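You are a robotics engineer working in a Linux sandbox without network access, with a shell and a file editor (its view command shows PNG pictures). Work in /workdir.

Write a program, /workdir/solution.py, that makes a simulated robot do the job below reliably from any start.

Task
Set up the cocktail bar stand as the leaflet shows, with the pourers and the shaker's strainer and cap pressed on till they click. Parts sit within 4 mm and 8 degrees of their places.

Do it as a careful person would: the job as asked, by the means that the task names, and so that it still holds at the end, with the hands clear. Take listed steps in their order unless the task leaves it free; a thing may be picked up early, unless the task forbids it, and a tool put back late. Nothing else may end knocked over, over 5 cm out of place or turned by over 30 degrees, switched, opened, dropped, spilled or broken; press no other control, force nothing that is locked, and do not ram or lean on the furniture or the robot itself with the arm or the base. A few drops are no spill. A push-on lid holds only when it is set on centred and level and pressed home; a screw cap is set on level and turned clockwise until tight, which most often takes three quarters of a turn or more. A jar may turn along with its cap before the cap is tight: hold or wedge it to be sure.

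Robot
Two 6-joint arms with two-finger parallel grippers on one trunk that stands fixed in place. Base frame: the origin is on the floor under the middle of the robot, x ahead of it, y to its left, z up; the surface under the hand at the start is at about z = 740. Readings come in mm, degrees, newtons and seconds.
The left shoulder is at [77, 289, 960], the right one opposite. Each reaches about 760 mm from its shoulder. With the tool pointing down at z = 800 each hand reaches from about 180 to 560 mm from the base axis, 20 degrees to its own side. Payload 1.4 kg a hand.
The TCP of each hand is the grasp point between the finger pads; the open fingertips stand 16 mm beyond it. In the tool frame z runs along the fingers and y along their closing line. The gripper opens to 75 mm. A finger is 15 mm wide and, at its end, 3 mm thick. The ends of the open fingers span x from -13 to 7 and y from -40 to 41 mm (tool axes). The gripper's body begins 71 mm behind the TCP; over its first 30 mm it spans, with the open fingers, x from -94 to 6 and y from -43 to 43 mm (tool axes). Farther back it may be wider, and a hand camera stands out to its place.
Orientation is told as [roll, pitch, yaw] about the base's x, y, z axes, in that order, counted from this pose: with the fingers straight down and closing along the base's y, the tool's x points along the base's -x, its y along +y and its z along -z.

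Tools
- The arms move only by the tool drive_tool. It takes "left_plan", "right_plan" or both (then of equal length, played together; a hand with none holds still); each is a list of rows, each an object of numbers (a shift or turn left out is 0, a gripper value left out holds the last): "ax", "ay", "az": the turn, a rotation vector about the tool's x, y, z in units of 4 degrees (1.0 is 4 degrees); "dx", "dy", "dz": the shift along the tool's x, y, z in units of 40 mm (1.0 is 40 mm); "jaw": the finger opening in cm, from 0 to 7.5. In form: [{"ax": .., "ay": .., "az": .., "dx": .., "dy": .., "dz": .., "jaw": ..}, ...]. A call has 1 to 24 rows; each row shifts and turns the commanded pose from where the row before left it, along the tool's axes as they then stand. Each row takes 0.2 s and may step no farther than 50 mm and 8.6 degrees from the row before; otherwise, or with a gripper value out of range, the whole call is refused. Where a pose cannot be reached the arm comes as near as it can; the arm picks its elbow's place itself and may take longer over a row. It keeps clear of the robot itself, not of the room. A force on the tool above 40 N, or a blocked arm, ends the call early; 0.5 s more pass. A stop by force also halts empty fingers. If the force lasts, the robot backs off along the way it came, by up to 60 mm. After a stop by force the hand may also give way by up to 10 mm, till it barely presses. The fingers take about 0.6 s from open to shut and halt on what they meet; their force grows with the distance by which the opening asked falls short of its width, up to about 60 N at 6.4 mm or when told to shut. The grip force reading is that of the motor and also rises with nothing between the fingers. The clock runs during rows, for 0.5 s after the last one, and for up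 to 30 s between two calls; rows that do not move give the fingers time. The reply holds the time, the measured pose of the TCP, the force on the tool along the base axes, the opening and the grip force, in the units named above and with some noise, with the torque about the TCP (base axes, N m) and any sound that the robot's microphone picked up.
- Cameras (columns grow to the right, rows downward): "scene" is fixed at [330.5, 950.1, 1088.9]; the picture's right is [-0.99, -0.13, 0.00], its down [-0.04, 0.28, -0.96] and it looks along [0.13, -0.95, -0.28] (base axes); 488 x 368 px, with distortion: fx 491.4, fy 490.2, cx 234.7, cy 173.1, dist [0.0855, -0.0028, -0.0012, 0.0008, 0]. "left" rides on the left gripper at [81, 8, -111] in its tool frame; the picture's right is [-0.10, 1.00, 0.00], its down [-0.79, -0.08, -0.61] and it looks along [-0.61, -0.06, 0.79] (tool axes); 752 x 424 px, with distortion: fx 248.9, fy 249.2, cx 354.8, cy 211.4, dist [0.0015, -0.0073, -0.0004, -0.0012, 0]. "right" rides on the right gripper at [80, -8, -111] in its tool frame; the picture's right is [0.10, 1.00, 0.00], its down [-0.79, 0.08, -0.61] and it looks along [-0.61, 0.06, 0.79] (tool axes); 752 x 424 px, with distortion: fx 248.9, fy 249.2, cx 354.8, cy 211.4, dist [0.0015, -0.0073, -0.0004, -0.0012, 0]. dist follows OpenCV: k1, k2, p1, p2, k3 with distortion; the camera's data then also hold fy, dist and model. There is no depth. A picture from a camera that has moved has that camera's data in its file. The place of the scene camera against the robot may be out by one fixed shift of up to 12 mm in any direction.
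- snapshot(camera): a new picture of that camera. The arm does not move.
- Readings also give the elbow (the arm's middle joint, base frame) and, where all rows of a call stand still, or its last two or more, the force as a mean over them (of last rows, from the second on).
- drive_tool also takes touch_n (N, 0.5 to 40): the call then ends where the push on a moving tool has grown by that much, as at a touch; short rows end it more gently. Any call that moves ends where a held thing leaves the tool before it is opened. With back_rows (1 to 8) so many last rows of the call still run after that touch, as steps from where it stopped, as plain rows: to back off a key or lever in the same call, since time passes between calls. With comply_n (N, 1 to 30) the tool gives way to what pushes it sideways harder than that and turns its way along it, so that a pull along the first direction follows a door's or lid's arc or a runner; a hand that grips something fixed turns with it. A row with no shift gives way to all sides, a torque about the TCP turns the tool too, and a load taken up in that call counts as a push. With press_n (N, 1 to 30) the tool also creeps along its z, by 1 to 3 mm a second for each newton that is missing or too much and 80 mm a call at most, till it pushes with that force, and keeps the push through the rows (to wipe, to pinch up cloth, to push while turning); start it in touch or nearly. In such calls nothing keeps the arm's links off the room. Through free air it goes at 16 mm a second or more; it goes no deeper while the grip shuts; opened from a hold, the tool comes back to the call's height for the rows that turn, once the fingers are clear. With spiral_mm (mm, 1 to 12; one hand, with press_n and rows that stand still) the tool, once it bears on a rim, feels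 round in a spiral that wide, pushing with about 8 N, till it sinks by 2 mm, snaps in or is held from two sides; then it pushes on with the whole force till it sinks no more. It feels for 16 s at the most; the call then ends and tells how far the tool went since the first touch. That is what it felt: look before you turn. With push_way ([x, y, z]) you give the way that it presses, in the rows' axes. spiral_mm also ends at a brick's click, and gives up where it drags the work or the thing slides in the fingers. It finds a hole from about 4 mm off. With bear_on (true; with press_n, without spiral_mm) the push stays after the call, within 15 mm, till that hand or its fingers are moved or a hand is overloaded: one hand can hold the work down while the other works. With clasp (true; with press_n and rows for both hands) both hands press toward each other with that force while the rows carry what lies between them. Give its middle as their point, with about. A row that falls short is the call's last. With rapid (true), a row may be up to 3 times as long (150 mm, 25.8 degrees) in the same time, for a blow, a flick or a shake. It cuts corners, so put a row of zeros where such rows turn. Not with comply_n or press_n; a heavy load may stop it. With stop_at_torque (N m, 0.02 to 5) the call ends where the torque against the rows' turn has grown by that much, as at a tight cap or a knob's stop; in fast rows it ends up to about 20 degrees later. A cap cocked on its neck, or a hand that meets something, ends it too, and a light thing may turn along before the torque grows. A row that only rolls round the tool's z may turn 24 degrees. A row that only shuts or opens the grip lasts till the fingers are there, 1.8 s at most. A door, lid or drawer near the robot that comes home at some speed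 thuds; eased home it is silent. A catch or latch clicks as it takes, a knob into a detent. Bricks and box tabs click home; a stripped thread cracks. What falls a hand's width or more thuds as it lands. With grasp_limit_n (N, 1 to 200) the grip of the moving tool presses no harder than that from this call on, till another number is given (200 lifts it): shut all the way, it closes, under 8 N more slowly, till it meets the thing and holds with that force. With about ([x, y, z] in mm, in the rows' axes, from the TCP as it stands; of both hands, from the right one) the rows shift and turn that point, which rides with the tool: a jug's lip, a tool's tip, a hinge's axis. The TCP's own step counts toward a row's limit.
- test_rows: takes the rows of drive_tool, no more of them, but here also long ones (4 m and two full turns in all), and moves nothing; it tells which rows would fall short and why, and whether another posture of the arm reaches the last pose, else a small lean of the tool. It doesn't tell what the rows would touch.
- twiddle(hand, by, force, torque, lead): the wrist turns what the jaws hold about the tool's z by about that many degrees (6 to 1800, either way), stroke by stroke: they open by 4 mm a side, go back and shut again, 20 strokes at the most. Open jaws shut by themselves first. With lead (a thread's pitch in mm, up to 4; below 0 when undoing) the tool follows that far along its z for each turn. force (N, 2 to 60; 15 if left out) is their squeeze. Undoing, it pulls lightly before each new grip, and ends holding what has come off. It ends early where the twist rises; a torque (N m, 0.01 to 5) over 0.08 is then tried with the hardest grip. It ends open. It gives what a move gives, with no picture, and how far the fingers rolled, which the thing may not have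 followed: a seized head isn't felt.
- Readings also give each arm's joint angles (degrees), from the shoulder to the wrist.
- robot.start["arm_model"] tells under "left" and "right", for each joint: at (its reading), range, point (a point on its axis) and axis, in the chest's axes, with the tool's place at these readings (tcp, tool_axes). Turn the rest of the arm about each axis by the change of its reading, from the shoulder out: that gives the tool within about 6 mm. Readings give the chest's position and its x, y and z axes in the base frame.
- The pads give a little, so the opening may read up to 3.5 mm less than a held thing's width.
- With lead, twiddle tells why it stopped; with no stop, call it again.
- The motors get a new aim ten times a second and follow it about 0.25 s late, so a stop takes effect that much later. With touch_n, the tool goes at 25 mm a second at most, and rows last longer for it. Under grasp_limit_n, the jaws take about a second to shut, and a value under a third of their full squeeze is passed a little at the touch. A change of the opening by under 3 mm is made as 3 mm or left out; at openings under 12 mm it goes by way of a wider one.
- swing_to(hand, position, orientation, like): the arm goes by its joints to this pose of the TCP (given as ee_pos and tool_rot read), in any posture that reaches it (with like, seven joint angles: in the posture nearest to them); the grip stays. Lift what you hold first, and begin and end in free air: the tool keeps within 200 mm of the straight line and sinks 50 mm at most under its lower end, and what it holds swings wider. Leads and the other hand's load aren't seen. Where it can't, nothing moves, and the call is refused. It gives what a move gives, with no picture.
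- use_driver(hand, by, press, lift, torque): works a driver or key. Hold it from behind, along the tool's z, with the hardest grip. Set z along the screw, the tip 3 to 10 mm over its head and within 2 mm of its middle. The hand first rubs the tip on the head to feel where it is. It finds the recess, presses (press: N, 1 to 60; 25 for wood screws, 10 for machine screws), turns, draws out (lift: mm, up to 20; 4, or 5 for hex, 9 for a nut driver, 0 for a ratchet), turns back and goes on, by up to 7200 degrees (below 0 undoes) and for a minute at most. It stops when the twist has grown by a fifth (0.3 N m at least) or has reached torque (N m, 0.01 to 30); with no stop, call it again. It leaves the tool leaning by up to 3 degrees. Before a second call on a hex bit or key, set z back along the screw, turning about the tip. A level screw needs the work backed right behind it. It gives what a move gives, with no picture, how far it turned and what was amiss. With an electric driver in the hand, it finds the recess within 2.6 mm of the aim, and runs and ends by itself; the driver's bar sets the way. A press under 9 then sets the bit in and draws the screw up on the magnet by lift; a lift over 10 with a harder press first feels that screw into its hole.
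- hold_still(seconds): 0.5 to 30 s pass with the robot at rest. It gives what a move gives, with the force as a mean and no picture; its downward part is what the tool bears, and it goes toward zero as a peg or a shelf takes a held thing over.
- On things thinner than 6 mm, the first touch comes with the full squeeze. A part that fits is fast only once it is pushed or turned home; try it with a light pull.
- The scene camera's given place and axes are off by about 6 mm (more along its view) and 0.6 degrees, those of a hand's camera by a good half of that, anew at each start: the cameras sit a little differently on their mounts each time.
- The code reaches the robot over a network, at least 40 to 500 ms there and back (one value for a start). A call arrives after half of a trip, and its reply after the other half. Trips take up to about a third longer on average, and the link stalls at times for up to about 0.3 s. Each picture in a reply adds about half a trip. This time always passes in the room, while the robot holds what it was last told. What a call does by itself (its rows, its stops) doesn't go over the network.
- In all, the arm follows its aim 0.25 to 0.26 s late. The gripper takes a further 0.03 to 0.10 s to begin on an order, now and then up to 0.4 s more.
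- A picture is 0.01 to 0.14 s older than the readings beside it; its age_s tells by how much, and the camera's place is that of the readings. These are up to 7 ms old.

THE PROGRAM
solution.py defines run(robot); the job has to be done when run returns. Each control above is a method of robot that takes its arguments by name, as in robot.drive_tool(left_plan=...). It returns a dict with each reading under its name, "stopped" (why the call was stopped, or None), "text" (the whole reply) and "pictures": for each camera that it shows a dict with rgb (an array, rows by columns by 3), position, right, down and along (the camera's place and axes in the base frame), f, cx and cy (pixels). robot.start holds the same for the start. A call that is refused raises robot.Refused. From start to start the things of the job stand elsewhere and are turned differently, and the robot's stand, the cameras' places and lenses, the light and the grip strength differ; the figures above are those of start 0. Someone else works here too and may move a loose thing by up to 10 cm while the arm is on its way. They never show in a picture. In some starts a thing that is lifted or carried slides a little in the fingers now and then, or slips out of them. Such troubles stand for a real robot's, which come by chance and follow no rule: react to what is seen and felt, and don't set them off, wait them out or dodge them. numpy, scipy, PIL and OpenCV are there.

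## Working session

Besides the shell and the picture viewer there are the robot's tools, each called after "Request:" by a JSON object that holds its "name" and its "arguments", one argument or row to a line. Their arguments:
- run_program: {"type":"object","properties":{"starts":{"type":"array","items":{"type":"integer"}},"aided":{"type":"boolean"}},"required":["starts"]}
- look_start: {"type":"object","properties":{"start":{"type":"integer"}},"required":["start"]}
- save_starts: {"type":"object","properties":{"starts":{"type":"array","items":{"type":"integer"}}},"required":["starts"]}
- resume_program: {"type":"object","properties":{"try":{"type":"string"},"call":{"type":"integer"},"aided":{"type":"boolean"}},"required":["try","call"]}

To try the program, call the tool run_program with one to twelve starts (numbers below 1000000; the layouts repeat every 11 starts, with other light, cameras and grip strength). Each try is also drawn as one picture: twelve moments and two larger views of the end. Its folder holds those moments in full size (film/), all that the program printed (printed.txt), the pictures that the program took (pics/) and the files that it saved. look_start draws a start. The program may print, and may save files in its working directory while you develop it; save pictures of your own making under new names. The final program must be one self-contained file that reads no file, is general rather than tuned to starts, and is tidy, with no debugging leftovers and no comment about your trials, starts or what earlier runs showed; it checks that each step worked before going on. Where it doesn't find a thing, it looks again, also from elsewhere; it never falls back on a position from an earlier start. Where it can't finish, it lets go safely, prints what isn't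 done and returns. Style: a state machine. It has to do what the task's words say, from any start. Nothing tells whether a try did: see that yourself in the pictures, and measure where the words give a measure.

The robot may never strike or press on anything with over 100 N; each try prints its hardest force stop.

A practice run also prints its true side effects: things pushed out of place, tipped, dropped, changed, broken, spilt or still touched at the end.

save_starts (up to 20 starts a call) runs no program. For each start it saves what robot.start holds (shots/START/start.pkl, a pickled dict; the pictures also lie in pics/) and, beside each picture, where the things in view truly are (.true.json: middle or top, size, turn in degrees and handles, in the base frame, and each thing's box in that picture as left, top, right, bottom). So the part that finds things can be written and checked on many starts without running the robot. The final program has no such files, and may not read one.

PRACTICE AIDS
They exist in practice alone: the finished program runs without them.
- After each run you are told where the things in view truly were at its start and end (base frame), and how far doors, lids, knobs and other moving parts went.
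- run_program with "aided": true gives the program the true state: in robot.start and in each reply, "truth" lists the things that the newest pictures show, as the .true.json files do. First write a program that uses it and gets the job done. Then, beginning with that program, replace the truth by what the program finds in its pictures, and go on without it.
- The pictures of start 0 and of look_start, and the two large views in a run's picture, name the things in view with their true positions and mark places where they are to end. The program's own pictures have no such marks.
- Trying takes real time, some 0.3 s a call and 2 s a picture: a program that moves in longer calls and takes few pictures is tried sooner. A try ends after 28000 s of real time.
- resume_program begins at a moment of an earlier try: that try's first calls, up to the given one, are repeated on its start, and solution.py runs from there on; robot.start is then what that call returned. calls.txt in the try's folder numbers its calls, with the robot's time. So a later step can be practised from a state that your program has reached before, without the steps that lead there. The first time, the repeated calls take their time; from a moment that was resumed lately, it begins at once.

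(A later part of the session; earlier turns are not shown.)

```bash
cd /workdir; cat dev/src/l_machine.py; cat dev/x7.py dev/x10.py dev/use.sh dev/build.py dev/pk.py dev/ov.py
```

```text
# ---------------------------------------------------------------- the state machine

class Job:
    """Each state is a method that does one thing, checks it, and names the next state."""

    PATIENCE = 6
    LABEL_TOLERANCE = np.radians(3.5)
    PECK_OFFSETS = (0, 0, 1.5, -1.5, 0, 3, -3, 1.5, -1.5, 0, 4.5, -4.5)

    def __init__(self, robot):
        self.world = World(robot)
        self.setbacks = dict.fromkeys([None, *STEPS], 0)
        self.step = self.part = self.route = self.arm = self.grip = self.axes = self.spot = self.place = None
        self.after_grasp, self.in_hand, self.attempts, self.clicks, self.twists = None, False, 0, 0, 0

    # ------------------------------------------------------------ deciding what to do

    def survey(self):
        self.world.survey()
        return self.choose

    def is_done(self, step):
        part = self.world.seated(step.name)
        return part is not None and (part.clicked or step.base is None)

    def can_try(self, step):
        return self.setbacks[step.name] < self.PATIENCE and (step.base is None or self.is_done(STEPS[step.base]))

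    def choose(self):
        self.part, self.twists = None, 0
        self.step = next((step for step in STEPS.values() if not self.is_done(step) and self.can_try(step)), None)
        if self.step is None:
            return self.finish
        if self.world.lost:
            return self.search
        self.part = self.world.seated(self.step.name)
        return self.plan_press if self.part else self.plan

    def search(self):
        self.world.search(*self.world.lost.pop())
        return self.choose

    def plan(self):
        world, step = self.world, self.step
        parts = [part for part in world.parts if part.kind is step.kind and not part.seat]
        if not parts:
            world.lost.append((step.kind, None))
            raise Trouble('the part was not found')
        if step.kind.shape is BOTTLE:
            parts[0].body = sight_label(world, parts[0])
        plans = []
        for staged in (False, True):
            for part in parts:
                if not staged or min(plan[0] for plan in plans) > 16:
                    route = routes(world, step, part, staged)
                    plans.append((*route.first_pick(present_spot(part), self.setbacks[step.name]), route, part))
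        cost, self.arm, self.grip, spin, self.route, self.part = min(plans, key=lambda plan: plan[0])
        say(step.name, 'cost', round(cost, 1), self.arm.side, 'axis', self.grip.held.axis, 'at', self.part.body.middle)  #dbg
        return self.start_grasp(cost, spin, self.lift)

    def plan_in_seat(self, goal, after_grasp):
        """Choose a grip on a seated part that also suits it as the body `goal`."""
        self.route = Route(self.world.arms, SEATED_GRIPS[goal.shape], [Spot(goal)], self.world.obstacles(self.part))
        cost, self.arm, self.grip, spin = self.route.first_pick(Spot(self.part.body), self.setbacks[self.step.name])
        say('  regrip cost', round(cost, 1), self.arm.side, 'axis', self.grip.held.axis)  #dbg
        return self.start_grasp(cost, spin, after_grasp)

    def plan_press(self):
        return self.plan_in_seat(self.part.body, self.press)

    def start_grasp(self, cost, spin, after_grasp):
        if not np.isfinite(cost):
            raise Trouble('no arm can take the part')
        self.axes, self.after_grasp = self.grip.poses(self.part.body, spin)[1], after_grasp
        return self.approach

    # ------------------------------------------------------------ picking up

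    def approach(self):
        world, part = self.world, self.part
        tcp, axes = nearest_pose(self.grip, part.body, self.axes)
        world.travel(self.arm, tcp + hover_height(part.body, self.grip, axes) * UP, axes, jaw=self.grip.opening)
        view = self.arm.look()
        body, found = refit_resting(world, part, view)
        say('  refit', body.middle - part.body.middle, ang(body.axes @ part.body.axes.T), round(found, 2), truth(part.kind, body))  #dbg
        keep(view, 'pre_' + part.kind.name, body=body, was=part.body, solids=world.solids(part))  #dbg
        if found < .1:
            raise Trouble('the part is not where it was')
        part.body = body
        return self.grasp

    def grasp(self):
        arm, grip, body = self.arm, self.grip, self.part.body
        tcp, axes = nearest_pose(grip, body, self.axes)
        arm.slide(tcp + (hover_height(body, grip, axes) - 12) * UP, axes, 4)
        arm.slide(tcp + 2 * UP, axes, 6, free=False)
        arm.settle(tcp, axes, PADS, (1.2, 1.2, 1.5, .025, .025, .04), 4)
        say('  at grip', *perr(arm, tcp, axes, PADS))  #dbg
        arm.set_jaw(0)
        say('  closed', arm.opening, round(grip.width, 1))  #dbg
        if not -6 < arm.opening - grip.width < 4:
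            raise Trouble('the fingers did not close on the part')
        held = body.seen_from(*arm.pose)
        off_centre = held.middle[1] if abs(held.axis[1]) > .9 else held.at((PADS - held.foot) @ held.axis)[1]
        self.grip, self.in_hand = grip.holding(held.moved(shift=[0, -off_centre, 0])), True
        return self.after_grasp

    def look_in_hand(self, tag):
        view = self.arm.look()
        if self.step.entry is not PIN:
            held, found = refit_held(self.world, self.part, self.grip.held, view)
            say('  ', tag, held.foot - self.grip.held.foot, ang(held.axes @ self.grip.held.axes.T), round(found, 2), truth(self.part.kind, held.carried(*self.arm.pose)))  #dbg
            keep(view, tag + '_' + self.part.kind.name, held=held, was=self.grip.held, mount=self.arm.calibration.mount[self.arm.side])  #dbg
            self.grip = self.grip.holding(held)
        return view

    def lift(self):
        self.arm.lift(present_spot(self.part).rise + 5, 5)
        self.look_in_hand('held')
        return self.carry

    # ------------------------------------------------------------ putting in

    def go_over(self, cost, spot, spin):
        say('  put cost', round(cost, 1), spot.body.foot, spot.body.axis)  #dbg
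        if not np.isfinite(cost):
            raise Trouble('there is no spot for the part in this grip')
        self.spot, self.attempts, self.clicks = spot, 0, self.world.clicks()
        tcp, self.axes = self.grip.poses(spot.body, spin)
        self.world.travel(self.arm, tcp + spot.rise * UP, self.axes, self.part, self.grip.held)
        return self.set_down if not spot.depth else self.sight_tip if self.step.entry is PIN else self.insert

    def carry(self):
        return self.go_over(*self.route.next_put(self.arm, self.grip))

    def put_away(self):
        spots = table_spots(self.world, self.part, self.part.kind.shape is not POURER, True)
        costs = np.array([stance_costs(self.arm, self.grip, spot, self.world.obstacles(self.part)) for spot in spots])
        spot, spin = np.unravel_index(costs.argmin(), costs.shape)
        return self.go_over(costs[spot, spin], spots[spot], SPINS[spin])

    def sight_place(self, tag):
        view = self.look_in_hand(tag)
        self.place = find_place(self.world, self.part, self.spot, self.grip.held, view)
        self.axes = nearest_pose(self.grip, self.place, self.axes, 2 * np.pi if self.place.shape is BOTTLE else 1e-6)[1]

    def mouth(self):
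        return self.place.at(self.spot.depth)

    def sunk(self):
        """How far the foot is below the socket's mouth."""
        say('    foot', self.arm.place_of(self.grip.held.foot) - self.mouth(), self.arm.reply[self.arm.side + '_contact_force'])  #dbg
        return self.mouth()[2] - self.arm.place_of(self.grip.held.foot)[2]

    def insert(self):
        arm = self.arm
        self.sight_place('over')
        held, way = self.grip.held, unit(self.axes[:, 0] * [1, 1, 0])

        def ease(path):
            joints = arm.joints_for(*path[:2])
            gaps, _ = clearance(self.world.obstacles(self.part), arm.side, joints, *path[:2], self.grip.balls)
            return min(joint_room(joints).min(), 8, np.nan_to_num(gaps.min()))

        tcp, axes, pushes = max((self.step.entry.path(held, self.axes, self.mouth(), sign * way) for sign in (-1, 1)), key=ease)
        arm.slide(tcp[0] + 5 * UP, axes[0], 4, pivot=held.foot)
        arm.slide(tcp[0], axes[0], 2, pivot=held.foot)
        arm.settle(tcp[0], axes[0], held.foot, (1., 1., 2., .03, .03, .05), 6)
        say('  start', *perr(arm, tcp[0], axes[0], held.foot))  #dbg
        arm.trace(arm.joints_for(tcp[1:], axes[1:]), free=False, load=pushes[1:] * arm.loading(-UP, held.foot))
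        self.sight_place('try')
        return self.lower if self.sunk() > 3.5 else self.withdraw

    def sight_tip(self):
        """A pin's tip shows best high over the stand's front edge, where the steel mirrors the light table."""
        world, arm, held = self.world, self.arm, self.grip.held
        ray = self.axes @ unit(held.foot - arm.calibration.mount[arm.side][0])
        tip = self.spot.body.at(self.spot.depth) - 22 * world.stand.axes[:, 0] - 100 * ray
        world.travel(arm, tip - self.axes @ held.foot, self.axes, self.part, held)
        view = arm.look()
        seen, contrast = refit_tip(arm, held, view)
        say('  tip', seen.foot - held.foot, round(contrast, 2), truth(self.part.kind, seen.carried(*arm.pose)), 'mine', seen.carried(*arm.pose).axis * 57.3)  #dbg
        keep(view, 'tip_' + self.part.kind.name, held=seen, was=held, mount=arm.calibration.mount[arm.side])  #dbg
        if contrast > .08:
            self.grip = self.grip.holding(seen)
        tcp, self.axes = nearest_pose(self.grip, self.spot.body, self.axes)
        world.travel(arm, tcp + self.spot.rise * UP, self.axes, self.part, self.grip.held)
        return self.peck

    def peck(self):
        """Aim the tip at the hole along the shoulder's arc, and dip it in."""
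        arm, foot = self.arm, self.grip.held.foot
        offset = self.PECK_OFFSETS[self.attempts % len(self.PECK_OFFSETS)] * unit(self.axes[:, 0] * [1, 1, 0])
        fall = arm.jacobian(foot)[:3, 1]
        for tries in (0, 10, 6, 6):
            self.sight_place('over')
            tcp = self.mouth() + offset + 5 * fall / fall[2] - self.axes @ foot
            if not tries:
                arm.slide(tcp, self.axes, 2, pivot=foot)
                continue
            before = arm.read
            left = arm.settle(tcp, self.axes, foot, (.6, .6, 2.5, .05, .05, .2), tries, fall)
            say('  aim', round(left, 1), *perr(arm, tcp, self.axes, foot))  #dbg
            if left < 1.3 and np.abs(arm.read - before).max() < .01:
                break
        now = arm.place_of(foot) - self.mouth()  #dbg
        say('  landing', (now - fall * now[2] / fall[2]) @ np.column_stack([unit(self.axes[:, 0] * [1, 1, 0]), self.axes[:, 1], UP]), 'roll', np.degrees(arm.read[5]).round())  #dbg
        arm.dip(foot, 7 - self.sunk())
        if self.sunk() > 4:
            return self.lower
        # The tip rests on the collar, which tells how far the pin stands out of the fingers.
        self.grip = self.grip.holding(self.grip.held.moved(shift=.7 * max(self.sunk(), -8) * self.grip.held.axis))
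        return self.withdraw

    def withdraw(self):
        self.attempts += 1
        self.arm.relax()
        self.arm.lift(12 + self.sunk(), 4)
        if self.attempts >= (len(self.PECK_OFFSETS) if self.step.entry is PIN else 5):
            raise Trouble('the part does not go in')
        return self.sight_tip if self.step.entry is PIN else self.insert

    def lower(self):
        arm, held, step = self.arm, self.grip.held, self.step
        tcp = self.place.foot - self.axes @ held.foot
        arm.trace(arm.line(tcp - 3 * UP, self.axes, 2, held.foot), free=False, load=arm.loading(-step.entry.push * UP, held.foot))
        self.sight_place('down')
        if self.sunk() < .5 * self.spot.depth:
            return self.withdraw
        self.part.body = self.spot.body
        if self.spot is self.route.spots[0]:
            self.part.seat = step.name
        return self.press if step.base and self.grip.held.axis[2] < -.7 else self.release

    def press(self):
        arm, foot = self.arm, self.grip.held.foot
        load = arm.loading(-UP, foot)
        for force in range(8, 37, 4):
            if self.world.clicks() == self.clicks:
                arm.drive([arm.read + arm.trail[:, 0] + share * force * load for share in (.92, 1, 1)])
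                say('  press', force, arm.place_of(foot) - self.part.body.foot, arm.reply[arm.side + '_contact_force'], arm.clicks)  #dbg
        self.part.clicked = self.world.clicks() > self.clicks
        if not self.part.clicked:
            raise Trouble('the part did not click')
        return self.release

    def set_down(self):
        arm = self.arm
        self.look_in_hand('over')
        tcp, axes = nearest_pose(self.grip, self.spot.body, self.axes)
        arm.slide(tcp + 4 * UP, axes, 4)
        arm.slide(tcp - 2 * UP, axes, 2, free=False)
        body = self.grip.held.carried(*arm.pose)
        self.part.body = self.spot.body.moved(shift=(body.middle - self.spot.body.middle) * [1, 1, 0])
        if body.shape is BOTTLE:
            self.part.body = Body(BOTTLE, self.part.body.foot, self.part.body.axis, body.front)
        say('  set down', body.foot - self.spot.body.foot, body.axis)  #dbg
        return self.release

    def release(self):
        arm = self.arm
        arm.relax()
        self.in_hand = False
        arm.set_jaw(self.grip.opening)
        arm.lift(hover_height(self.part.body, self.grip, arm.pose[1]), 6)
        return self.inspect

    # ------------------------------------------------------------ checking

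    def inspect(self):
        world, part = self.world, self.part
        view = world.active.look()
        body, found = refit_resting(world, part, view, .7)
        say('  left', body.foot - part.body.foot, ang(body.axes @ part.body.axes.T), round(found, 2), truth(part.kind, body))  #dbg
        keep(view, 'left_' + part.kind.name, body=body, was=part.body, solids=world.solids(part))  #dbg
        if found < .1:
            world.lose(part)
            self.part = None
            raise Trouble('the part is not where it was put')
        if not part.seat:
            part.body = body
        elif part.kind.shape is BOTTLE:
            return self.check_label
        elif part.kind.shape is POURER and part.clicked:
            self.part = world.seated(self.step.base)
            return self.check_label
        return self.choose

    def check_label(self):
        part = self.part
        seen = sight_label(self.world, part)
        part.body = Body(BOTTLE, seat_of(self.world, STEPS[part.seat]).body.foot, UP, seen.front)
        error = wrap(np.arctan2(*self.world.stand.axes[1::-1, 0]) - np.arctan2(*-seen.front[1::-1]))
        say('  label error', np.degrees(error).round(1), truth(part.kind, seen), 'stand', np.degrees(self.world.calibration.state[2]).round(1))  #dbg
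        if abs(error) < self.LABEL_TOLERANCE or self.twists > 6:
            return self.choose
        self.twists += 1
        self.place = part.body.moved(turn(np.clip(error, -.7, .7) * UP), 0, part.body.foot)
        return self.plan_in_seat(self.place, self.twist)

    def twist(self):
        arm, body = self.arm, self.grip.held.carried(*self.arm.pose)
        self.part.body = Body(BOTTLE, body.foot, UP, self.place.front)
        tcp, axes = self.grip.poses(self.part.body, np.eye(3))
        arm.slide(tcp, axes, 4, free=False, pivot=self.grip.held.foot)
        arm.settle(tcp, axes, PADS, (2, 2, 2, .04, .04, .015), 4)
        self.part.body = self.place
        return self.release

    # ------------------------------------------------------------ mending and ending

    def note(self, trouble):
        name = self.step and self.step.name
        print(f'{name or "survey"}: {trouble}')
        self.setbacks[name] += 1
        if self.setbacks[name] > self.PATIENCE + 4:
            return self.report
        return self.recover if self.step else self.finish if self.world.parts else self.survey

    def recover(self):
        world, arm, part = self.world, self.world.active, self.part
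        if part is None:
            return self.choose
        arm.relax()
        if self.in_hand and arm.opening > self.grip.width / 2:
            part.clicked = part.seat is not None and world.clicks() > self.clicks and self.step.base is not None and part.kind is self.step.kind
            if part.clicked or self.after_grasp == self.twist or self.setbacks[self.step.name] > self.PATIENCE + 2:
                return self.release
            if self.after_grasp == self.press:
                self.route = Route([arm], [self.grip], [seat_of(world, self.step)], world.obstacles(part))
            part.seat = None
            arm.lift(40, 5)
            return self.carry if self.setbacks[self.step.name] % 2 and self.can_try(self.step) else self.put_away
        if self.in_hand:
            part.body, self.in_hand = self.grip.held.carried(*arm.pose), False
        if arm is self.arm:
            arm.set_jaw(max(arm.opening, self.grip.opening))
            arm.lift(min(part.body.at(part.body.shape.length)[2] + 50 - arm.pose[0][2], 70), 6)
        if part.seat:
            return self.inspect
        world.lose(part)
        return self.choose

    def finish(self):
        self.world.park()
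        return self.report

    def report(self):
        undone = [name for name, step in STEPS.items() if not self.is_done(step)]
        print('Not done: ' + ', '.join(undone) if undone else 'The stand is set up.')


def run(robot):
    job = Job(robot)
    state = job.survey
    while state:
        try:
            state = state()
        except (Trouble, robot.Refused) as trouble:
            state = job.note(trouble)
from harness import *
import harness
ONLY=None
def run(robot,only=None,res=None):
    R=proxy(robot);job=Job(R);state=job.survey
    if res: job,state=resume(R,*res)
    if only:
        for k in STEPS: job.setbacks[k]=0 if any(k.startswith(o) for o in only) else job.PATIENCE
    t0=time.process_time()
    while state:
        if state.__name__ in('plan','search','recover','finish'): mark(R,job,state)
        else: print(f'[{R.n} {R.clock:.0f}s] {state.__name__}')
        try: state=state()
        except (Trouble,robot.Refused) as e:
            print('TROUBLE',end=' ');state=job.note(e)
    print('cpu',round(time.process_time()-t0))
    harness.summary(R,job)
import x7
def run(robot): x7.run(robot,('stirrer','muddler','pick'))
#!/bin/bash
cd /workdir/dev && python3 build.py && python3 -c "import $1" && printf "import sys\nsys.path.insert(0,'/workdir/dev')\nfrom $1 import run\n# $(date)\n" > ../solution.py
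import glob,os
_s=''.join(open(f).read() for f in sorted(glob.glob('/workdir/dev/src/[a-z]_*.py')))
if not os.path.exists('/workdir/dev/sol.py') or open('/workdir/dev/sol.py').read()!=_s:
    open(f'/tmp/sol{os.getpid()}.py','w').write(_s);os.system(f'cp /tmp/sol{os.getpid()}.py /workdir/dev/.sol{os.getpid()} && mv /workdir/dev/.sol{os.getpid()} /workdir/dev/sol.py')
import sys,re
for run in sys.argv[1:]:
    print('==',run);o=''
    L=open(f'/workdir/runs/{run}/printed.txt').read().split('\n')
    for i,l in enumerate(L):
        l=re.sub(r'\s+',' ',l).replace('[ ','[')
        if ' cost ' in l and 'axis' in l: print(o);o='';print(l[:50],end='')
        if l.startswith(' tip'): print(o);m=re.match(r' tip (\[.*?\]) (\S+) (.*?)mine',l);o=f"  tip{m[1]} c{m[2]} {re.sub(r'T.*tilt','t',m[3]).split(' yaw')[0]}"
        if l.startswith(' landing'):
            f=[re.sub(r'\s+',' ',x).replace('[ ','[') for x in L[i+1:i+5] if 'foot' in x];o+=l.replace(' landing',' land').replace(' 0. ]',']').replace(' -0. ]',']')+' -> '+(f[1].split(']')[0][6:]+']' if len(f)>1 else '?')
        if l.endswith('] lower'): o+=' IN'
        if 'TROUBLE' in l: o+=' '+l[:60]
    print(o)
from dv import *
from harness import undump
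import glob
def overlay(v,size=330,raw=False):
    if hasattr(v,'held'):
        w=v.like(v.rgb);w.eye,w.axes=v.mount;p,_=v.held.edges(w.eye);p=p[~behind_hand(v.opening,w.eye,p)];allp=w.project(v.held.balls()[:,:3])
    else: w=v;p,_=v.body.edges(v.eye);p=p[v.shows(p)];allp=w.project(v.body.balls()[:,:3])
    c=(allp.min(0)+allp.max(0))/2;r=int(max((allp.max(0)-allp.min(0)).max()/2+14,32));k=size/(2*r)
    M=np.array([[k,0,-k*(c[0]-r)],[0,k,-k*(c[1]-r)]]);im=cv2.warpAffine(((v.rgb/255.)**.75*255).astype(np.uint8),M,(size,size),flags=cv2.INTER_CUBIC)
    if not raw:
        for u in w.project(p)*k+M[:,2]: cv2.circle(im,tuple((u*8).round().astype(int).tolist()),7,(0,255,255),-1,8,3)
        if hasattr(v,'marks'):
            for u in v.project(v.marks)*k+M[:,2]: cv2.circle(im,tuple((u*8).round().astype(int).tolist()),7,(255,0,255),-1,8,3)
    return up(im)
def views(run,pat='*'): return [(f.split('/')[-1][:-4],undump(f)) for f in sorted(glob.glob(f'/workdir/runs/{run}/views/*{pat}*.pkl'))]
if __name__=='__main__':
    L=[x for pat in sys.argv[2].split(',') for x in views(sys.argv[1],pat)];n=int(sys.argv[3]) if len(sys.argv)>3 else 12;raw='r' in sys.argv[4:];ims=[]
    for name,v in L[:n]:
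        for r in ([True,False] if raw else [False]):
            im=overlay(v,raw=r);cv2.putText(im,name,(3,14),0,.45,(255,255,0));ims.append(im)
    jpg(grid(ims,4))
```

```bash
cd /workdir; cat dev/harness.py dev/dv.py dev/ed.py dev/mock.py; ls runs | tail -12; du -sh runs; df -h /workdir | tail -1
```

```text
import sys,os,pickle,time,traceback
sys.path.insert(0,'/workdir/dev')
from sol import *
import sol
np.set_printoptions(precision=1,suppress=True,linewidth=170)
class Proxy:
    def __init__(s,robot): s._r=robot;s.n=0;s.start=robot.start;s.Refused=robot.Refused;s.log=[];s.truth={};s.clock=0;s.note(robot.start)
    def note(s,r):
        s.clock=r.get('clock',s.clock);s.last_truth=r.get('truth') or getattr(s,'last_truth',None)
        if r.get('truth'): s.log.append((s.n,s.clock,[(t['name'],t['centre'],t['tilt'],t['yaw']) for t in r['truth']]))
    def __getattr__(s,k):
        if k.startswith('_'): raise AttributeError(k)
        f=getattr(s._r,k)
        def call(**kw):
            s.n+=1;r=f(**kw);s.note(r)
            if k!='snapshot':
                ex={a:b for a,b in r.items() if b and not hasattr(s._r,'bind') and not any(w in a for w in ('ee_pos','tool_rot','contact_force','wrist_torque','width','joint angles','elbow','chest','truth','text','stops so far','pictures','clock','allow','gripper_force','mean'))}
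                if ex: print('   ! call',s.n,k,ex)
            return r
        return call
class Pk(pickle.Pickler):
    def persistent_id(s,o):
        if isinstance(o,Proxy): return 'robot'
        if isinstance(o,Kind): return 'K'+o.name
        if isinstance(o,Shape): return next(('S'+k.name for k in KINDS.values() if k.shape is o),None)
def dump(o,name):
    with open(name,'wb') as f: Pk(f).dump(o)
def undump(name,robot=None):
    u=pickle.Unpickler(open(name,'rb'));u.persistent_load=lambda i: robot if i=='robot' else KINDS[i[1:]] if i[0]=='K' else KINDS[i[1:]].shape
    return u.load()
def checkpoint(R,o,tag):
    dump((R.n,o),f'cp_{tag}.pkl');print(f'CHECKPOINT {tag} call {R.n} clock {R.clock}')
def restore(R,run,tag):
    R.n,o=undump(f'/workdir/runs/{run}/cp_{tag}.pkl',R);return o
def keep(view,tag,**extra):
    v=copy.copy(view);v.cache={};v.truth=truth.R.last_truth;v.call=truth.R.n;v.__dict__.update(extra);os.makedirs('views',exist_ok=True);keep.n+=1
    dump(v,f'views/{keep.n:03d}_{tag}.pkl')
keep.n=0
def tkind(n): return n.split()[0] if 'bottle' in n else n.split()[-1]
def truth_of(R,kind,near=None):
    L=[t for t in R.last_truth or [] if tkind(t['name'])==kind]
    if near is not None: L=sorted(L,key=lambda t:norm(np.array(t['centre'])-near))[:1]
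    return [(t['centre'],'tilt',t['tilt'],'yaw',t['yaw'],t['foot_top_z']) for t in L]

def ang(R): return np.degrees(turn_of(R))
def perr(arm,tcp,axes,point=np.zeros(3)):
    p,A=arm.pose;return (p+A@point-tcp-axes@point).round(1),ang(A@axes.T).round(1)
def truth(kind,body):
    L=[t for t in truth.R.last_truth or [] if tkind(t['name'])==kind.name]
    if not L: return ''
    t=min(L,key=lambda t:norm(np.array(t['centre'])-body.middle));return f"T{(np.array(t['centre'])-body.middle).round().astype(int).tolist()} z{t['foot_top_z']} tilt{t['tilt']} yaw{t['yaw']}"
def say(*a): print(*a)
for _k in ('ang','perr','truth','say','keep'): setattr(sol,_k,globals()[_k])
class Pk(Pk):
    def persistent_id(s,o):
        if isinstance(o,Step): return 'T'+o.name
        if isinstance(o,Shape) and not any(k.shape is o for k in KINDS.values()): return None
        return super().persistent_id(o)
def undump(name,robot=None):
    u=pickle.Unpickler(open(name,'rb'));u.persistent_load=lambda i: robot if i=='robot' else KINDS[i[1:]] if i[0]=='K' else STEPS[i[1:]] if i[0]=='T' else KINDS[i[1:]].shape
    return u.load()
def proxy(robot): truth.R=Proxy(robot);return truth.R
def resume(R,run,n):
    R.n,(job,state)=undump(f'/workdir/runs/{run}/cps/{n}.pkl',R);return job,getattr(job,state)
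def mark(R,job,state):
    os.makedirs('cps',exist_ok=True);dump((R.n,(job,state.__name__)),f'cps/{R.n}.pkl');print(f'[{R.n} {R.clock:.0f}s] {state.__name__}')

def summary(R,job):
    pickle.dump(R.log,open('truthlog.pkl','wb'))
    print('setbacks',{k:v for k,v in job.setbacks.items() if v},'calls',R.n,'clock',R.clock)
    print('.'*2400)
import sys,os,pickle,time; sys.path.insert(0,'/workdir/dev'); exec(open('/workdir/dev/build.py').read())
from sol import *
import sol
from du import grid,jpg,srun,snaps,mount
np.set_printoptions(precision=2,suppress=True,linewidth=170)
def draw(v,pts,col=(0,255,255),k=3,box=None,im=None):
    u=v.project(pts)
    if box is None: box=np.r_[u.min(0)-12,u.max(0)+12].astype(int).clip(0,[751,423,752,424])
    if im is None: im=cv2.resize(v.rgb[box[1]:box[3],box[0]:box[2]],None,fx=k,fy=k,interpolation=cv2.INTER_CUBIC)
    for p in (u-box[:2]+.5)*k-.5: cv2.circle(im,tuple((p*8).round().astype(int).tolist()),6,col,-1,8,3)
    return im
def up(im): return np.ascontiguousarray(im[::-1,::-1])
def oldviews(run):
    V=[]
    for s in snaps(run):
        if s['cam']=='scene': continue
        Rm,tm=mount(s['side']);R=s['Rc']@Rm.T
        v=View(s['pic'],s['side'],inverse(s['side'],s['pc']-R@tm,R),s['w']);v.eye,v.axes=s['pc'],s['Rc'];v.cq=s['cq'];v.truth=s['r'].get('truth');v.tag=s['tag']
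        v.mask_hand(tm,Rm);v.learn_wood();V.append(v)
    return V
def calibrated(run,i,verbose=False,n=99):
    start=pickle.load(open(f'/workdir/shots/{i}/start.pkl','rb'));stand=Board(STAND_SIZE,STAND_HOLES,STAND_RINGS);C=Calibration(start,stand)
    V=[]
    for s in snaps(run)[:n]:
        if s['cam']=='scene': continue
        tm,Rm=C.told_mount[s['side']];R=s['Rc']@Rm.T
        V.append(mkview(C,s))
    for side in SIGN: assert C.fit_mount([v for v in V if v.side==side][:10])
    for v in V: v.mask_hand(*C.mount[v.side])
    C.guess_stand(V)
    if verbose: print('guess',C.prior[:3])
    def seen(v): C.pose_view(v);p=stand.edges(v.eye)[0];return (v.shows(p)/norm(p-v.eye)).sum()
    todo=sorted(V,key=seen,reverse=True)
    for _ in range(2):
        rest=[]
        for v in todo:
            v.dbg=None
            if C.sight_stand(v): C.update(3 if len(C.sightings[v.side])<3 else 1);v.ok=True
            else: rest.append(v);v.ok=False
            v.cache={}
        todo=rest
    for v in todo: C.pose_view(v);v.dbg=v.dbg or (0,0,0)
    return C,V

def mkview(C,s):
    tm,Rm=C.told_mount[s['side']];R=s['Rc']@Rm.T;q=inverse(s['side'],s['pc']-R@tm,R)
    v=View(s['pic'],s['side'],C.flexed(s['side'],q,0 if s['cq'] is None else s['cq']-q),s['w']);v.truth=s['r'].get('truth');v.tag=s['tag'];C.pose_view(v);v.mask_hand(*C.mount[v.side])
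    try: v.learn_wood()
    except Exception: v.wood=np.array([150.,110,75])
    return v
def rect(v,foot,axis,R,H,k=5,h0=-5):
    side=unit(np.cross(axis,v.eye-foot));h,r=np.mgrid[H:h0:-1/k,-R:R:1/k]
    im=cv2.remap(v.rgb,v.project(foot+h[...,None]*axis+r[...,None]*side).astype(np.float32),None,cv2.INTER_CUBIC)
    for a in range(0,int(H),10):
        y=int((H-a)*k);im[y,:8]=255;im[y,-8:]=255;cv2.putText(im,str(a),(9,y+4),0,.35,(255,255,0))
    for a in range(-int(R//5)*5,int(R),5): im[-6-6*(a%10==0):,int((R+a)*k)]=255
    return im
def truths(V,i):
    T={}
    L=[t for v in V for t in (v.truth or [])]
    import glob,json
    for t in L: T[(t['name'],round(t['centre'][0]/15),round(t['centre'][1]/15))]=t
    out=[]
    for t in T.values():
        if not any(o['name']==t['name'] and np.hypot(*(np.array(o['centre'])-t['centre'])[:2])<8 for o in out): out.append(t)
    return out
def kind(n): return n.split()[0] if 'bottle' in n else n.split()[-1]
def load(i):
    C,V=pickle.load(open(f'/tmp/cal{i}.pkl','rb'));T=truths(V,i);w=pickle.load(open(f'/tmp/w{i}.pkl','rb'))
    for t in T: c=np.array(t['centre'][:2]);t['xy']=c+np.r_[1,(c-[480,0])/300]@w;t['kind']=kind(t['name'])
    return C,V,T
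def sub(f,a,b,n=1):
    import glob
    f=glob.glob('/workdir/dev/src/'+f+'*')[0];s=open(f).read(); assert s.count(a)>=1,(f,a); open(f,'w').write(s.replace(a,b) if n==0 else s.replace(a,b,n))
"""smoke test: perfect arm, fake vision"""
from harness import *
import harness,x7,random
class Fake:
    class Refused(Exception): pass
    def __init__(s,i):
        s.start=pickle.load(open(f'/workdir/shots/{i}/start.pkl','rb'));s.job=None;s.w={k:75. for k in SIGN};s.clock=0;s.fail=0
    def bind(s,job): s.job=job;s.q={a.side:a.aim.copy() for a in job.world.arms};s.arm={a.side:a for a in job.world.arms}
    def reply(s,**k):
        r=dict(stopped=None,text='',clock=s.clock,**k)
        for side,q in s.q.items():
            p,A,_=forward(side,q);m=-SIGN[side];d=np.degrees(q)
            r.update({f'{side}_ee_pos':p.tolist(),f'{side}_tool_rot':Rotation.from_matrix(A@FINGERS_DOWN).as_euler('xyz',True).tolist(),f'{side}_width':s.w[side],f'{side}_contact_force':[0,0,0],f'{side}_joint angles':[m*d[0],d[1],0,d[2],d[3],90-m*d[4],m*d[5]]})
        return r
    def swing_to(s,**k): return s.reply()
    def drive_tool(s,**k):
        side='left' if 'left_plan' in k else 'right';p,A,_=forward(side,s.q[side]);j=s.job
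        for r in k[side+'_plan']:
            assert np.isfinite(list(r.values())).all()
            p=p+A@[40*r['dx'],40*r['dy'],40*r['dz']];A=A@turn(np.radians([4*r['ax'],4*r['ay'],4*r['az']]));s.clock+=.2
            if 'jaw' in r: s.w[side]=r['jaw']*10 if r['jaw'] else j.grip.width-1
        q=inverse(side,p,A);assert np.isfinite(q).all();s.q[side]=q
        r=s.reply(heard='snap' if random.random()<.2 else None)
        if random.random()<s.fail:
            r['stopped']='fake';s.arm[side].trail[:,0]=0
            if random.random()<.5: s.w[side]=0;r=s.reply();r['stopped']='slip'
        return r
    def snapshot(s,camera):
        pic=dict(s.start['pictures'][camera]);p,A,_=forward(camera,s.q[camera]);t,M=s.job.world.calibration.told_mount[camera];B=A@M
        pic.update(position=p+A@t,right=B[:,0],down=B[:,1],along=B[:,2]);return dict(pictures={camera:pic})
if __name__=='__main__':
    run_,n,i=sys.argv[1],sys.argv[2],int(sys.argv[3]);F=Fake(i);R=proxy(F);job,state=resume(R,run_,n);F.bind(job);F.fail=float(sys.argv[4])
    for a in job.world.arms: a.read=a.aim.copy();a.trail[:]=[0,.003];a.learn_friction=lambda *a:0
    job.setbacks=dict.fromkeys(job.setbacks,0)
    sol.keep=lambda *a,**k:0
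    if len(sys.argv)<6: sol.say=lambda *a:0
    rr=sol.refit_resting;sol.refit_resting=lambda w,p,v,*a:(rr(w,p,v,*a) and p.body,.5)
    rh=sol.refit_held;sol.refit_held=lambda w,p,h,v:(rh(w,p,h,v) and h,.5)
    rt=sol.refit_tip;sol.refit_tip=lambda a,h,v:(rt(a,h,v) and h,.5)
    fp=sol.find_place;sol.find_place=lambda w,p,s,h,v:fp(w,p,s,h,v) and s.body
    sl=sol.sight_label;sol.sight_label=lambda w,p:sl(w,p) and p.body.moved(turn(random.choice([0,0,.1])*UP),0,p.body.foot)
    def find(s,kinds,views,area,**k):
        x,y=np.mean(area,1)
        if x>400: x,y=330,-330
        for kd in kinds: s.parts.append(Part(kd,kd.lying(x,y,random.random()*7) if kd.lies or random.random()<.5 else kd.standing(x,y)))
    World.find=find
    L=[]
    while state:
        L.append(state.__name__)
        if state.__name__=='choose': print(job.step and job.step.name,' '.join(L));L=[]
        try: state=state()
        except Trouble as e: state=job.note(e)
027_start1
028_start1
029_start1
030_start1
031_start1
032_start1
033_start1
034_start1
034_start3
035_start1
035_start3
035_start5
2.4G	runs
/dev/vda        252G  4.0G   78G   5% /
```

```bash
cd /workdir/dev; python3 pk.py 035_start1 035_start3 035_start5 | cut -c1-190 | head -120
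```

```text
== 035_start1

stirrer cost 1.5 right axis [-0.3 -0. -0.9] at [50
  tip[0.9 -0.1 -0.3] c0.41 t2 land [0.1 -0.] roll 17.0 -> [-1.9 -1.2 -4.7] IN
muddler cost 1.5 right axis [-0.3 -0. -0.9] at [49 IN
pick 1 cost 2.4 right axis [-0.5 -0. -0.9] at [502
  tip[-1.9 -0.1 1.1] c0.48 t3 land [0.3 -0.1] roll 25.0 -> [-2.7 -0.2 -6. ] IN
pick 2 cost 3.0 right axis [-0.3 -0. -0.9] at [509
  tip[5.8 -0.9 -2.4] c0.48 t1 land [0. 0. 0.] roll 38.0 -> [-1. 0.2 -0.2]
  tip[0. 0.2 -0. ] c0.49 t4 land [-0.3 0.] roll 35.0 -> [0.7 0.3 1.5]
  tip[-1.4 0.1 0.6] c0.49 t4 land [1.8 0.2] roll 36.0 -> [-0.9 0.2 -0.1]
  tip[1. 0.3 -0.5] c0.5 t3 land [-1.6 0.4] roll 38.0 -> [0.7 1. 0.6]
  tip[-1.1 -0.1 0.5] c0.5 t3 land [0.4 -0.3] roll 37.0 -> [0.1 -1.6 -6.6] IN
pick 3 cost 3.1 right axis [-0.3 -0. -0.9] at [440
  tip[-3.1 0.6 1.1] c0.47 t3 land [0.4 -0.3] roll 6.0 -> [-2. -2.2 -2. ]
  tip[-0.6 0. 0.2] c0.48 t1 land [0.4 -0.2] roll 5.0 -> [-2.4 -0.7 -6.1] IN
pick 4 cost 2.7 right axis [-0.3 -0. -0.9] at [436
  tip[-0.8 2.2 0.3] c0.49 t3 land [-0.5 0.2] roll 31.0 -> [-0.4 -0.3 -4.5] IN
== 035_start3

stirrer cost 1.6 right axis [-0.3 -0. -0.9] at [51
  tip[-0.2 0.2 0.1] c0.47 t2 land [0.1 -0.3] roll 22.0 -> [-0.6 -0.4 -3.5]
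  tip[1. 0.1 -0.3] c0.46 t2 land [-0.2 0.2] roll 26.0 -> [2.4 1.2 3.6]
  tip[-1. -0.3 0.4] c0.48 t1 land [1.4 0.4] roll 22.0 -> [-1.4 -0.3 -3.4]
  tip[0.7 -0.2 -0.3] c0.45 t2 land [-2. -0.1] roll 24.0 -> [4.2 0.3 3.8]
  tip[-0.7 -0.4 0.3] c0.46 t2 land [-0.2 0.3] roll 23.0 -> [0.5 -0.9 -3.3]
  tip[0.7 0.2 -0.3] c0.41 t2 land [2.8 -0.2] roll 23.0 -> [-2.3 0.2 -2.5]
  tip[0.5 -0.4 -0.2] c0.47 t1 land [-3. -0.4] roll 25.0 -> [6.1 2.4 4.4]
  tip[-0.2 0. 0.1] c0.47 t2 land [1.9 0.3] roll 26.0 -> [-0.8 0.6 -1.6]
  tip[0.7 0.4 -0.3] c0.44 t2 land [-1.9 -0.4] roll 24.0 -> [2.2 1.5 2.4]
  tip[-1. -0.1 0.4] c0.45 t2 land [-0.2 0.2] roll 22.0 -> [-2.1 -0.5 -6.4] IN
muddler cost 1.6 right axis [-0.3 -0. -0.9] at [49 IN TROUBLE muddler: a move is out of the right arm's reach TROUBLE muddler: there is no spot for the part in this grip
muddler cost 1.7 right axis [-0.3 -0. -0.9] at [23 IN
pick 1 cost 2.6 right axis [-0.5 -0. -0.9] at [520
  tip[-2.2 2.5 1.2] c0.47 t2 land [0.4 -0.1] roll 30.0 -> [1.4 1.2 4.5]
  tip[-2.6 -0.3 1.4] c0.5 t1 land [-0.8 0.7] roll 31.0 -> [0.5 0.6 -2.2]
  tip[1.4 -0.1 -0.7] c0.51 t2 land [-0.1 0.5] roll 28.0 -> [-2.1 -1.7 0.4]
  tip[-0. -0.2 0. ] c0.49 t2 land [-1.5 -0.3] roll 27.0 -> [-1.2 -0.8 1.5]
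  tip[-0.8 -1.2 0.4] c0.51 t2 land [0.4 -0.] roll 31.0 -> [0.3 1.6 0.6]
  tip[-0. -0.2 0. ] c0.47 t3 land [3.2 -0.5] roll 30.0 -> [-2.5 -1.1 -2. ]
  tip[1.1 0.1 -0.6] c0.51 t2 land [-2.7 1.1] roll 32.0 -> [1.4 0.5 -3.6]
  tip[1.5 0.3 -0.8] c0.5 t2 land [1.4 0.5] roll 33.0 -> [-1.8 0. 4.1]
  tip[-2.3 -0.1 1.2] c0.46 t1 land [-1.6 -0.2] roll 36.0 -> [2.5 -1.1 -0.1]
  tip[0.4 -0. -0.2] c0.5 t2 land [-0.1 0.1] roll 31.0 -> [-0.9 0.4 0.8]
  tip[-0.8 -0.4 0.4] c0.5 t1 land [4.7 0.1] roll 34.0 -> [-4.5 -2.1 0.1]
  tip[0. 0.2 -0. ] c0.48 t3 land [-5. 0.2] roll 31.0 -> [6.1 3. -1. ] TROUBLE pick 1: the part does not go in
  tip[0.7 -0. -0.4] c0.49 t2 land [0.1 -0.] roll 22.0 -> [-0.5 -0.5 -2.4]
  tip[1.1 -0.1 -0.6] c0.5 t2 land [0.1 0.1] roll 18.0 -> [0.8 -0.2 -1.7]
  tip[1.5 -0.1 -0.8] c0.44 t1 land [1.2 -0.4] roll 19.0 -> [-1.6 -1.1 -0.7]
  tip[-0.4 0.2 0.2] c0.49 t0 land [-1.2 0.1] roll 22.0 -> [2.2 2.4 3.3]
  tip[-1.5 -0.3 0.9] c0.45 t0 land [-0.1 0.3] roll 20.0 -> [0.1 0.9 1.3]
  tip[-0.7 0.2 0.4] c0.5 t2 land [3.7 1.5] roll 18.0 -> [-2.4 -2.4 -0.1]
  tip[0.4 -0. -0.2] c0.48 t2 land [-2.9 -0.1] roll 25.0 -> [3.8 2.1 3.4]
  tip[-1.8 -0.1 0.9] c0.47 t1 land [1.5 -0.4] roll 16.0 -> [-0.4 -1.5 -1. ]
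  tip[0.4 0.2 -0.2] c0.51 t3 land [-1.9 0.2] roll 22.0 -> [0.6 0.7 -7.7] IN
pick 2 cost 3.2 right axis [-0.5 -0. -0.9] at [533
  tip[-0.7 0.6 0.4] c0.5 t1 land [0.2 -0.1] roll 39.0 -> [-0.1 0.9 -2. ]
  tip[1.2 0.3 -0.7] c0.5 t1 land [-0.4 0.2] roll 38.0 -> [-0.9 0.4 -2.4]
  tip[1.2 -0.3 -0.7] c0.49 t1 land [1.5 0.2] roll 41.0 -> [0.2 1.2 5.1]
  tip[-2.8 -0. 1.7] c0.51 t1 land [-1.4 0.5] roll 38.0 -> [0.7 -0.5 -1. ]
  tip[0.8 0.2 -0.4] c0.49 t2 land [-0.1 -0.1] roll 41.0 -> [0.4 -0.2 -2.8]
  tip[1.9 -0.5 -1.2] c0.5 t1 land [2.8 -0.3] roll 39.0 -> [-2.8 -0. -1.1] TROUBLE pick 2: stopped in row 6 (right hand): the held thin
pick 2 cost 3.7 right axis [-0.5 -0. -0.9] at [442
  tip[-4.4 -0.7 2.5] c0.5 t3 land [-0.9 1.7] roll 25.0 -> [1.6 1.9 2.6]
  tip[-1.5 0.3 0.7] c0.5 t2 land [0.5 0.5] roll 31.0 -> [-1.1 0.1 -3.3]
  tip[1.4 -0.1 -0.7] c0.47 t3 land [1.4 -0.3] roll 39.0 -> [1.7 -0.8 -0.3]
  tip[0.4 0.2 -0.2] c0.49 t1 land [-1.5 0.1] roll 42.0 -> [3.3 1.3 3.3]
  tip[-1.5 -0.1 0.8] c0.49 t1 land [0.4 0.4] roll 40.0 -> [-0.1 -0.6 -1. ]
  tip[0.4 0.2 -0.2] c0.51 t2 land [2.6 -0.1] roll 42.0 -> [-3.2 0.2 0.8]
  tip[-0.4 -0.6 0.2] c0.5 t2 land [-3.1 -0.2] roll 40.0 -> [2. 0.6 -1.3]
  tip[1.1 0.1 -0.5] c0.48 t2 land [1.8 0.2] roll 41.0 -> [-0.8 -0.6 -1.2]
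  tip[0.4 0.2 -0.2] c0.51 t1 land [-1.5 -0.2] roll 41.0 -> [3.3 0.9 2.7]
  tip[-1.5 0.1 0.8] c0.47 t2 land [-0.3 0.2] roll 39.0 -> [-1.3 1.3 -3.1]
  tip[1.1 -0.1 -0.5] c0.48 t2 land [4.4 0.3] roll 41.0 -> [-3.7 0.3 3.1]
  tip[-1.9 0.1 0.9] c0.47 t1 land [-4.3 0.2] roll 42.0 -> [3.8 0.9 -0.8] TROUBLE pick 2: the part does not go in
pick 2 cost 2.7 left axis [-0.3 -0. -0.9] at [274. TROUBLE pick 2: the part is not where it was
pick 2 cost 3.4 right axis [-0.5 -0. -0.9] at [451
  tip[-0.4 -0.8 0.2] c0.5 t1 land [0.2 -0.2] roll 40.0 -> [0.2 -0.2 -2.1]
  tip[0.4 0.8 -0.2] c0.48 t1 land [-0.1 0.1] roll 36.0 -> [-1.3 0.7 -3.5]
  tip[1.9 -0.3 -1.1] c0.49 t1 land [1.5 0.3] roll 39.0 -> [0.7 2.8 6.2]
  tip[-3.2 0. 1.9] c0.5 t1 land [-1.5 -0.3] roll 36.0 -> [1.4 1.5 -1.1]
  tip[2.6 0.2 -1.5] c0.52 t3 land [-0.2 0.1] roll 41.0 -> [-0.3 -0.6 -5.8] IN
pick 3 cost 4.9 left axis [-0.2 -0. -1. ] at [312. TROUBLE pick 3: the fingers did not close on the part
pick 3 cost 12.6 left axis [-0.9 -0. -0.4] at [289 TROUBLE pick 3: the left arm fell short TROUBLE pick 3: the part is not where it was put
pick 3 cost 29.7 right axis [-1. -0. -0.] at [378. TROUBLE pick 3: stopped in row 11 (right hand): the held thi
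pick 3 cost inf left axis [-0. -0. -1.] at [280. - TROUBLE pick 3: no arm can take the part
pick 3 cost inf left axis [-0. -0. -1.] at [457.4  TROUBLE pick 3: no arm can take the part
pick 4 cost inf left axis [-0. -0. -1.] at [289. - TROUBLE pick 4: no arm can take the part
pick 4 cost inf left axis [-0. -0. -1.] at [548.1  TROUBLE pick 4: no arm can take the part
pick 4 cost inf left axis [-0. -0. -1.] at [319.7  TROUBLE pick 4: no arm can take the part
pick 4 cost inf left axis [-0. -0. -1.] at [530.8  TROUBLE pick 4: no arm can take the part
pick 4 cost 57.0 right axis [-1. -0. -0.] at [489. TROUBLE pick 4: the fingers did not close on the part
pick 4 cost 58.5 right axis [-1. -0. -0.] at [490.
pick 4 cost 7.6 right axis [-0.9 -0. -0.4] at [238 TROUBLE pick 4: the right arm fell short
== 035_start5

stirrer cost 2.2 right axis [-0.5 -0. -0.9] at [58
  tip[8.1 -1.7 -5.1] c0.3 t3 land [0.6 0.6] roll 19.0 -> [-0.9 1.2 0.7]
  tip[-0.6 0.6 0.4] c0.4 t2 land [-0.2 0.] roll 24.0 -> [-1.4 -0.4 -2.5]
  tip[1.2 0.6 -0.8] c0.4 t1 land [1.4 -0.2] roll 23.0 -> [-2. -1.3 -2.1]
  tip[-1.2 0.8 0.8] c0.31 t2 land [-1.7 -0.3] roll 24.0 -> [2.8 2.1 3.1]
  tip[1.4 -0.6 -1. ] c0.33 t1 land [-0.4 0.2] roll 24.0 -> [-1.2 -0.5 -3.2]
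  tip[0.3 0.6 -0.2] c0.39 t2 land [3.2 0.1] roll 23.0 -> [-3. -0.2 0.2]
  tip[-0. 0. 0.] c0.29 t2 land [-2.8 0.2] roll 22.0 -> [3.6 0.8 2.8]
  tip[-1.8 1.2 1.2] c0.41 t2 land [1.4 0.5] roll 23.0 -> [-1.8 0.8 -0.7]
  tip[0.6 -1. -0.4] c0.35 t1 land [-1.4 -0.3] roll 24.0 -> [2. 0.9 1.7]
  tip[-0.3 0.2 0.2] c0.34 t1 land [-0.6 -0.2] roll 23.0 -> [-1.3 0.3 -4.2] IN
muddler cost 3.1 right axis [-0.6 -0. -0.8] at [58 IN TROUBLE muddler: a move is out of the right arm's reach TROUBLE muddler: there is no spot for the part in this grip
muddler cost 1.9 left axis [-0.3 -0. -0.9] at [241 IN
pick 1 cost 4.0 left axis [-0.7 -0. -0.7] at [581.
  tip[3.5 0.1 -4. ] c0.46 t2 land [0.1 -0.3] roll 11.0 -> [-1.3 -1.1 -4.9] IN
pick 2 cost 7.8 left axis [-0.7 -0. -0.7] at [578.
  tip[0.5 0.2 -0.6] c0.39 t3 land [-1.2 -0.4] roll -12.0 -> [-2.3 0.6 -6.4] IN
pick 3 cost 5.4 right axis [-0.7 -0. -0.7] at [529
  tip[-7.3 0.6 6.9] c0.29 t2
```

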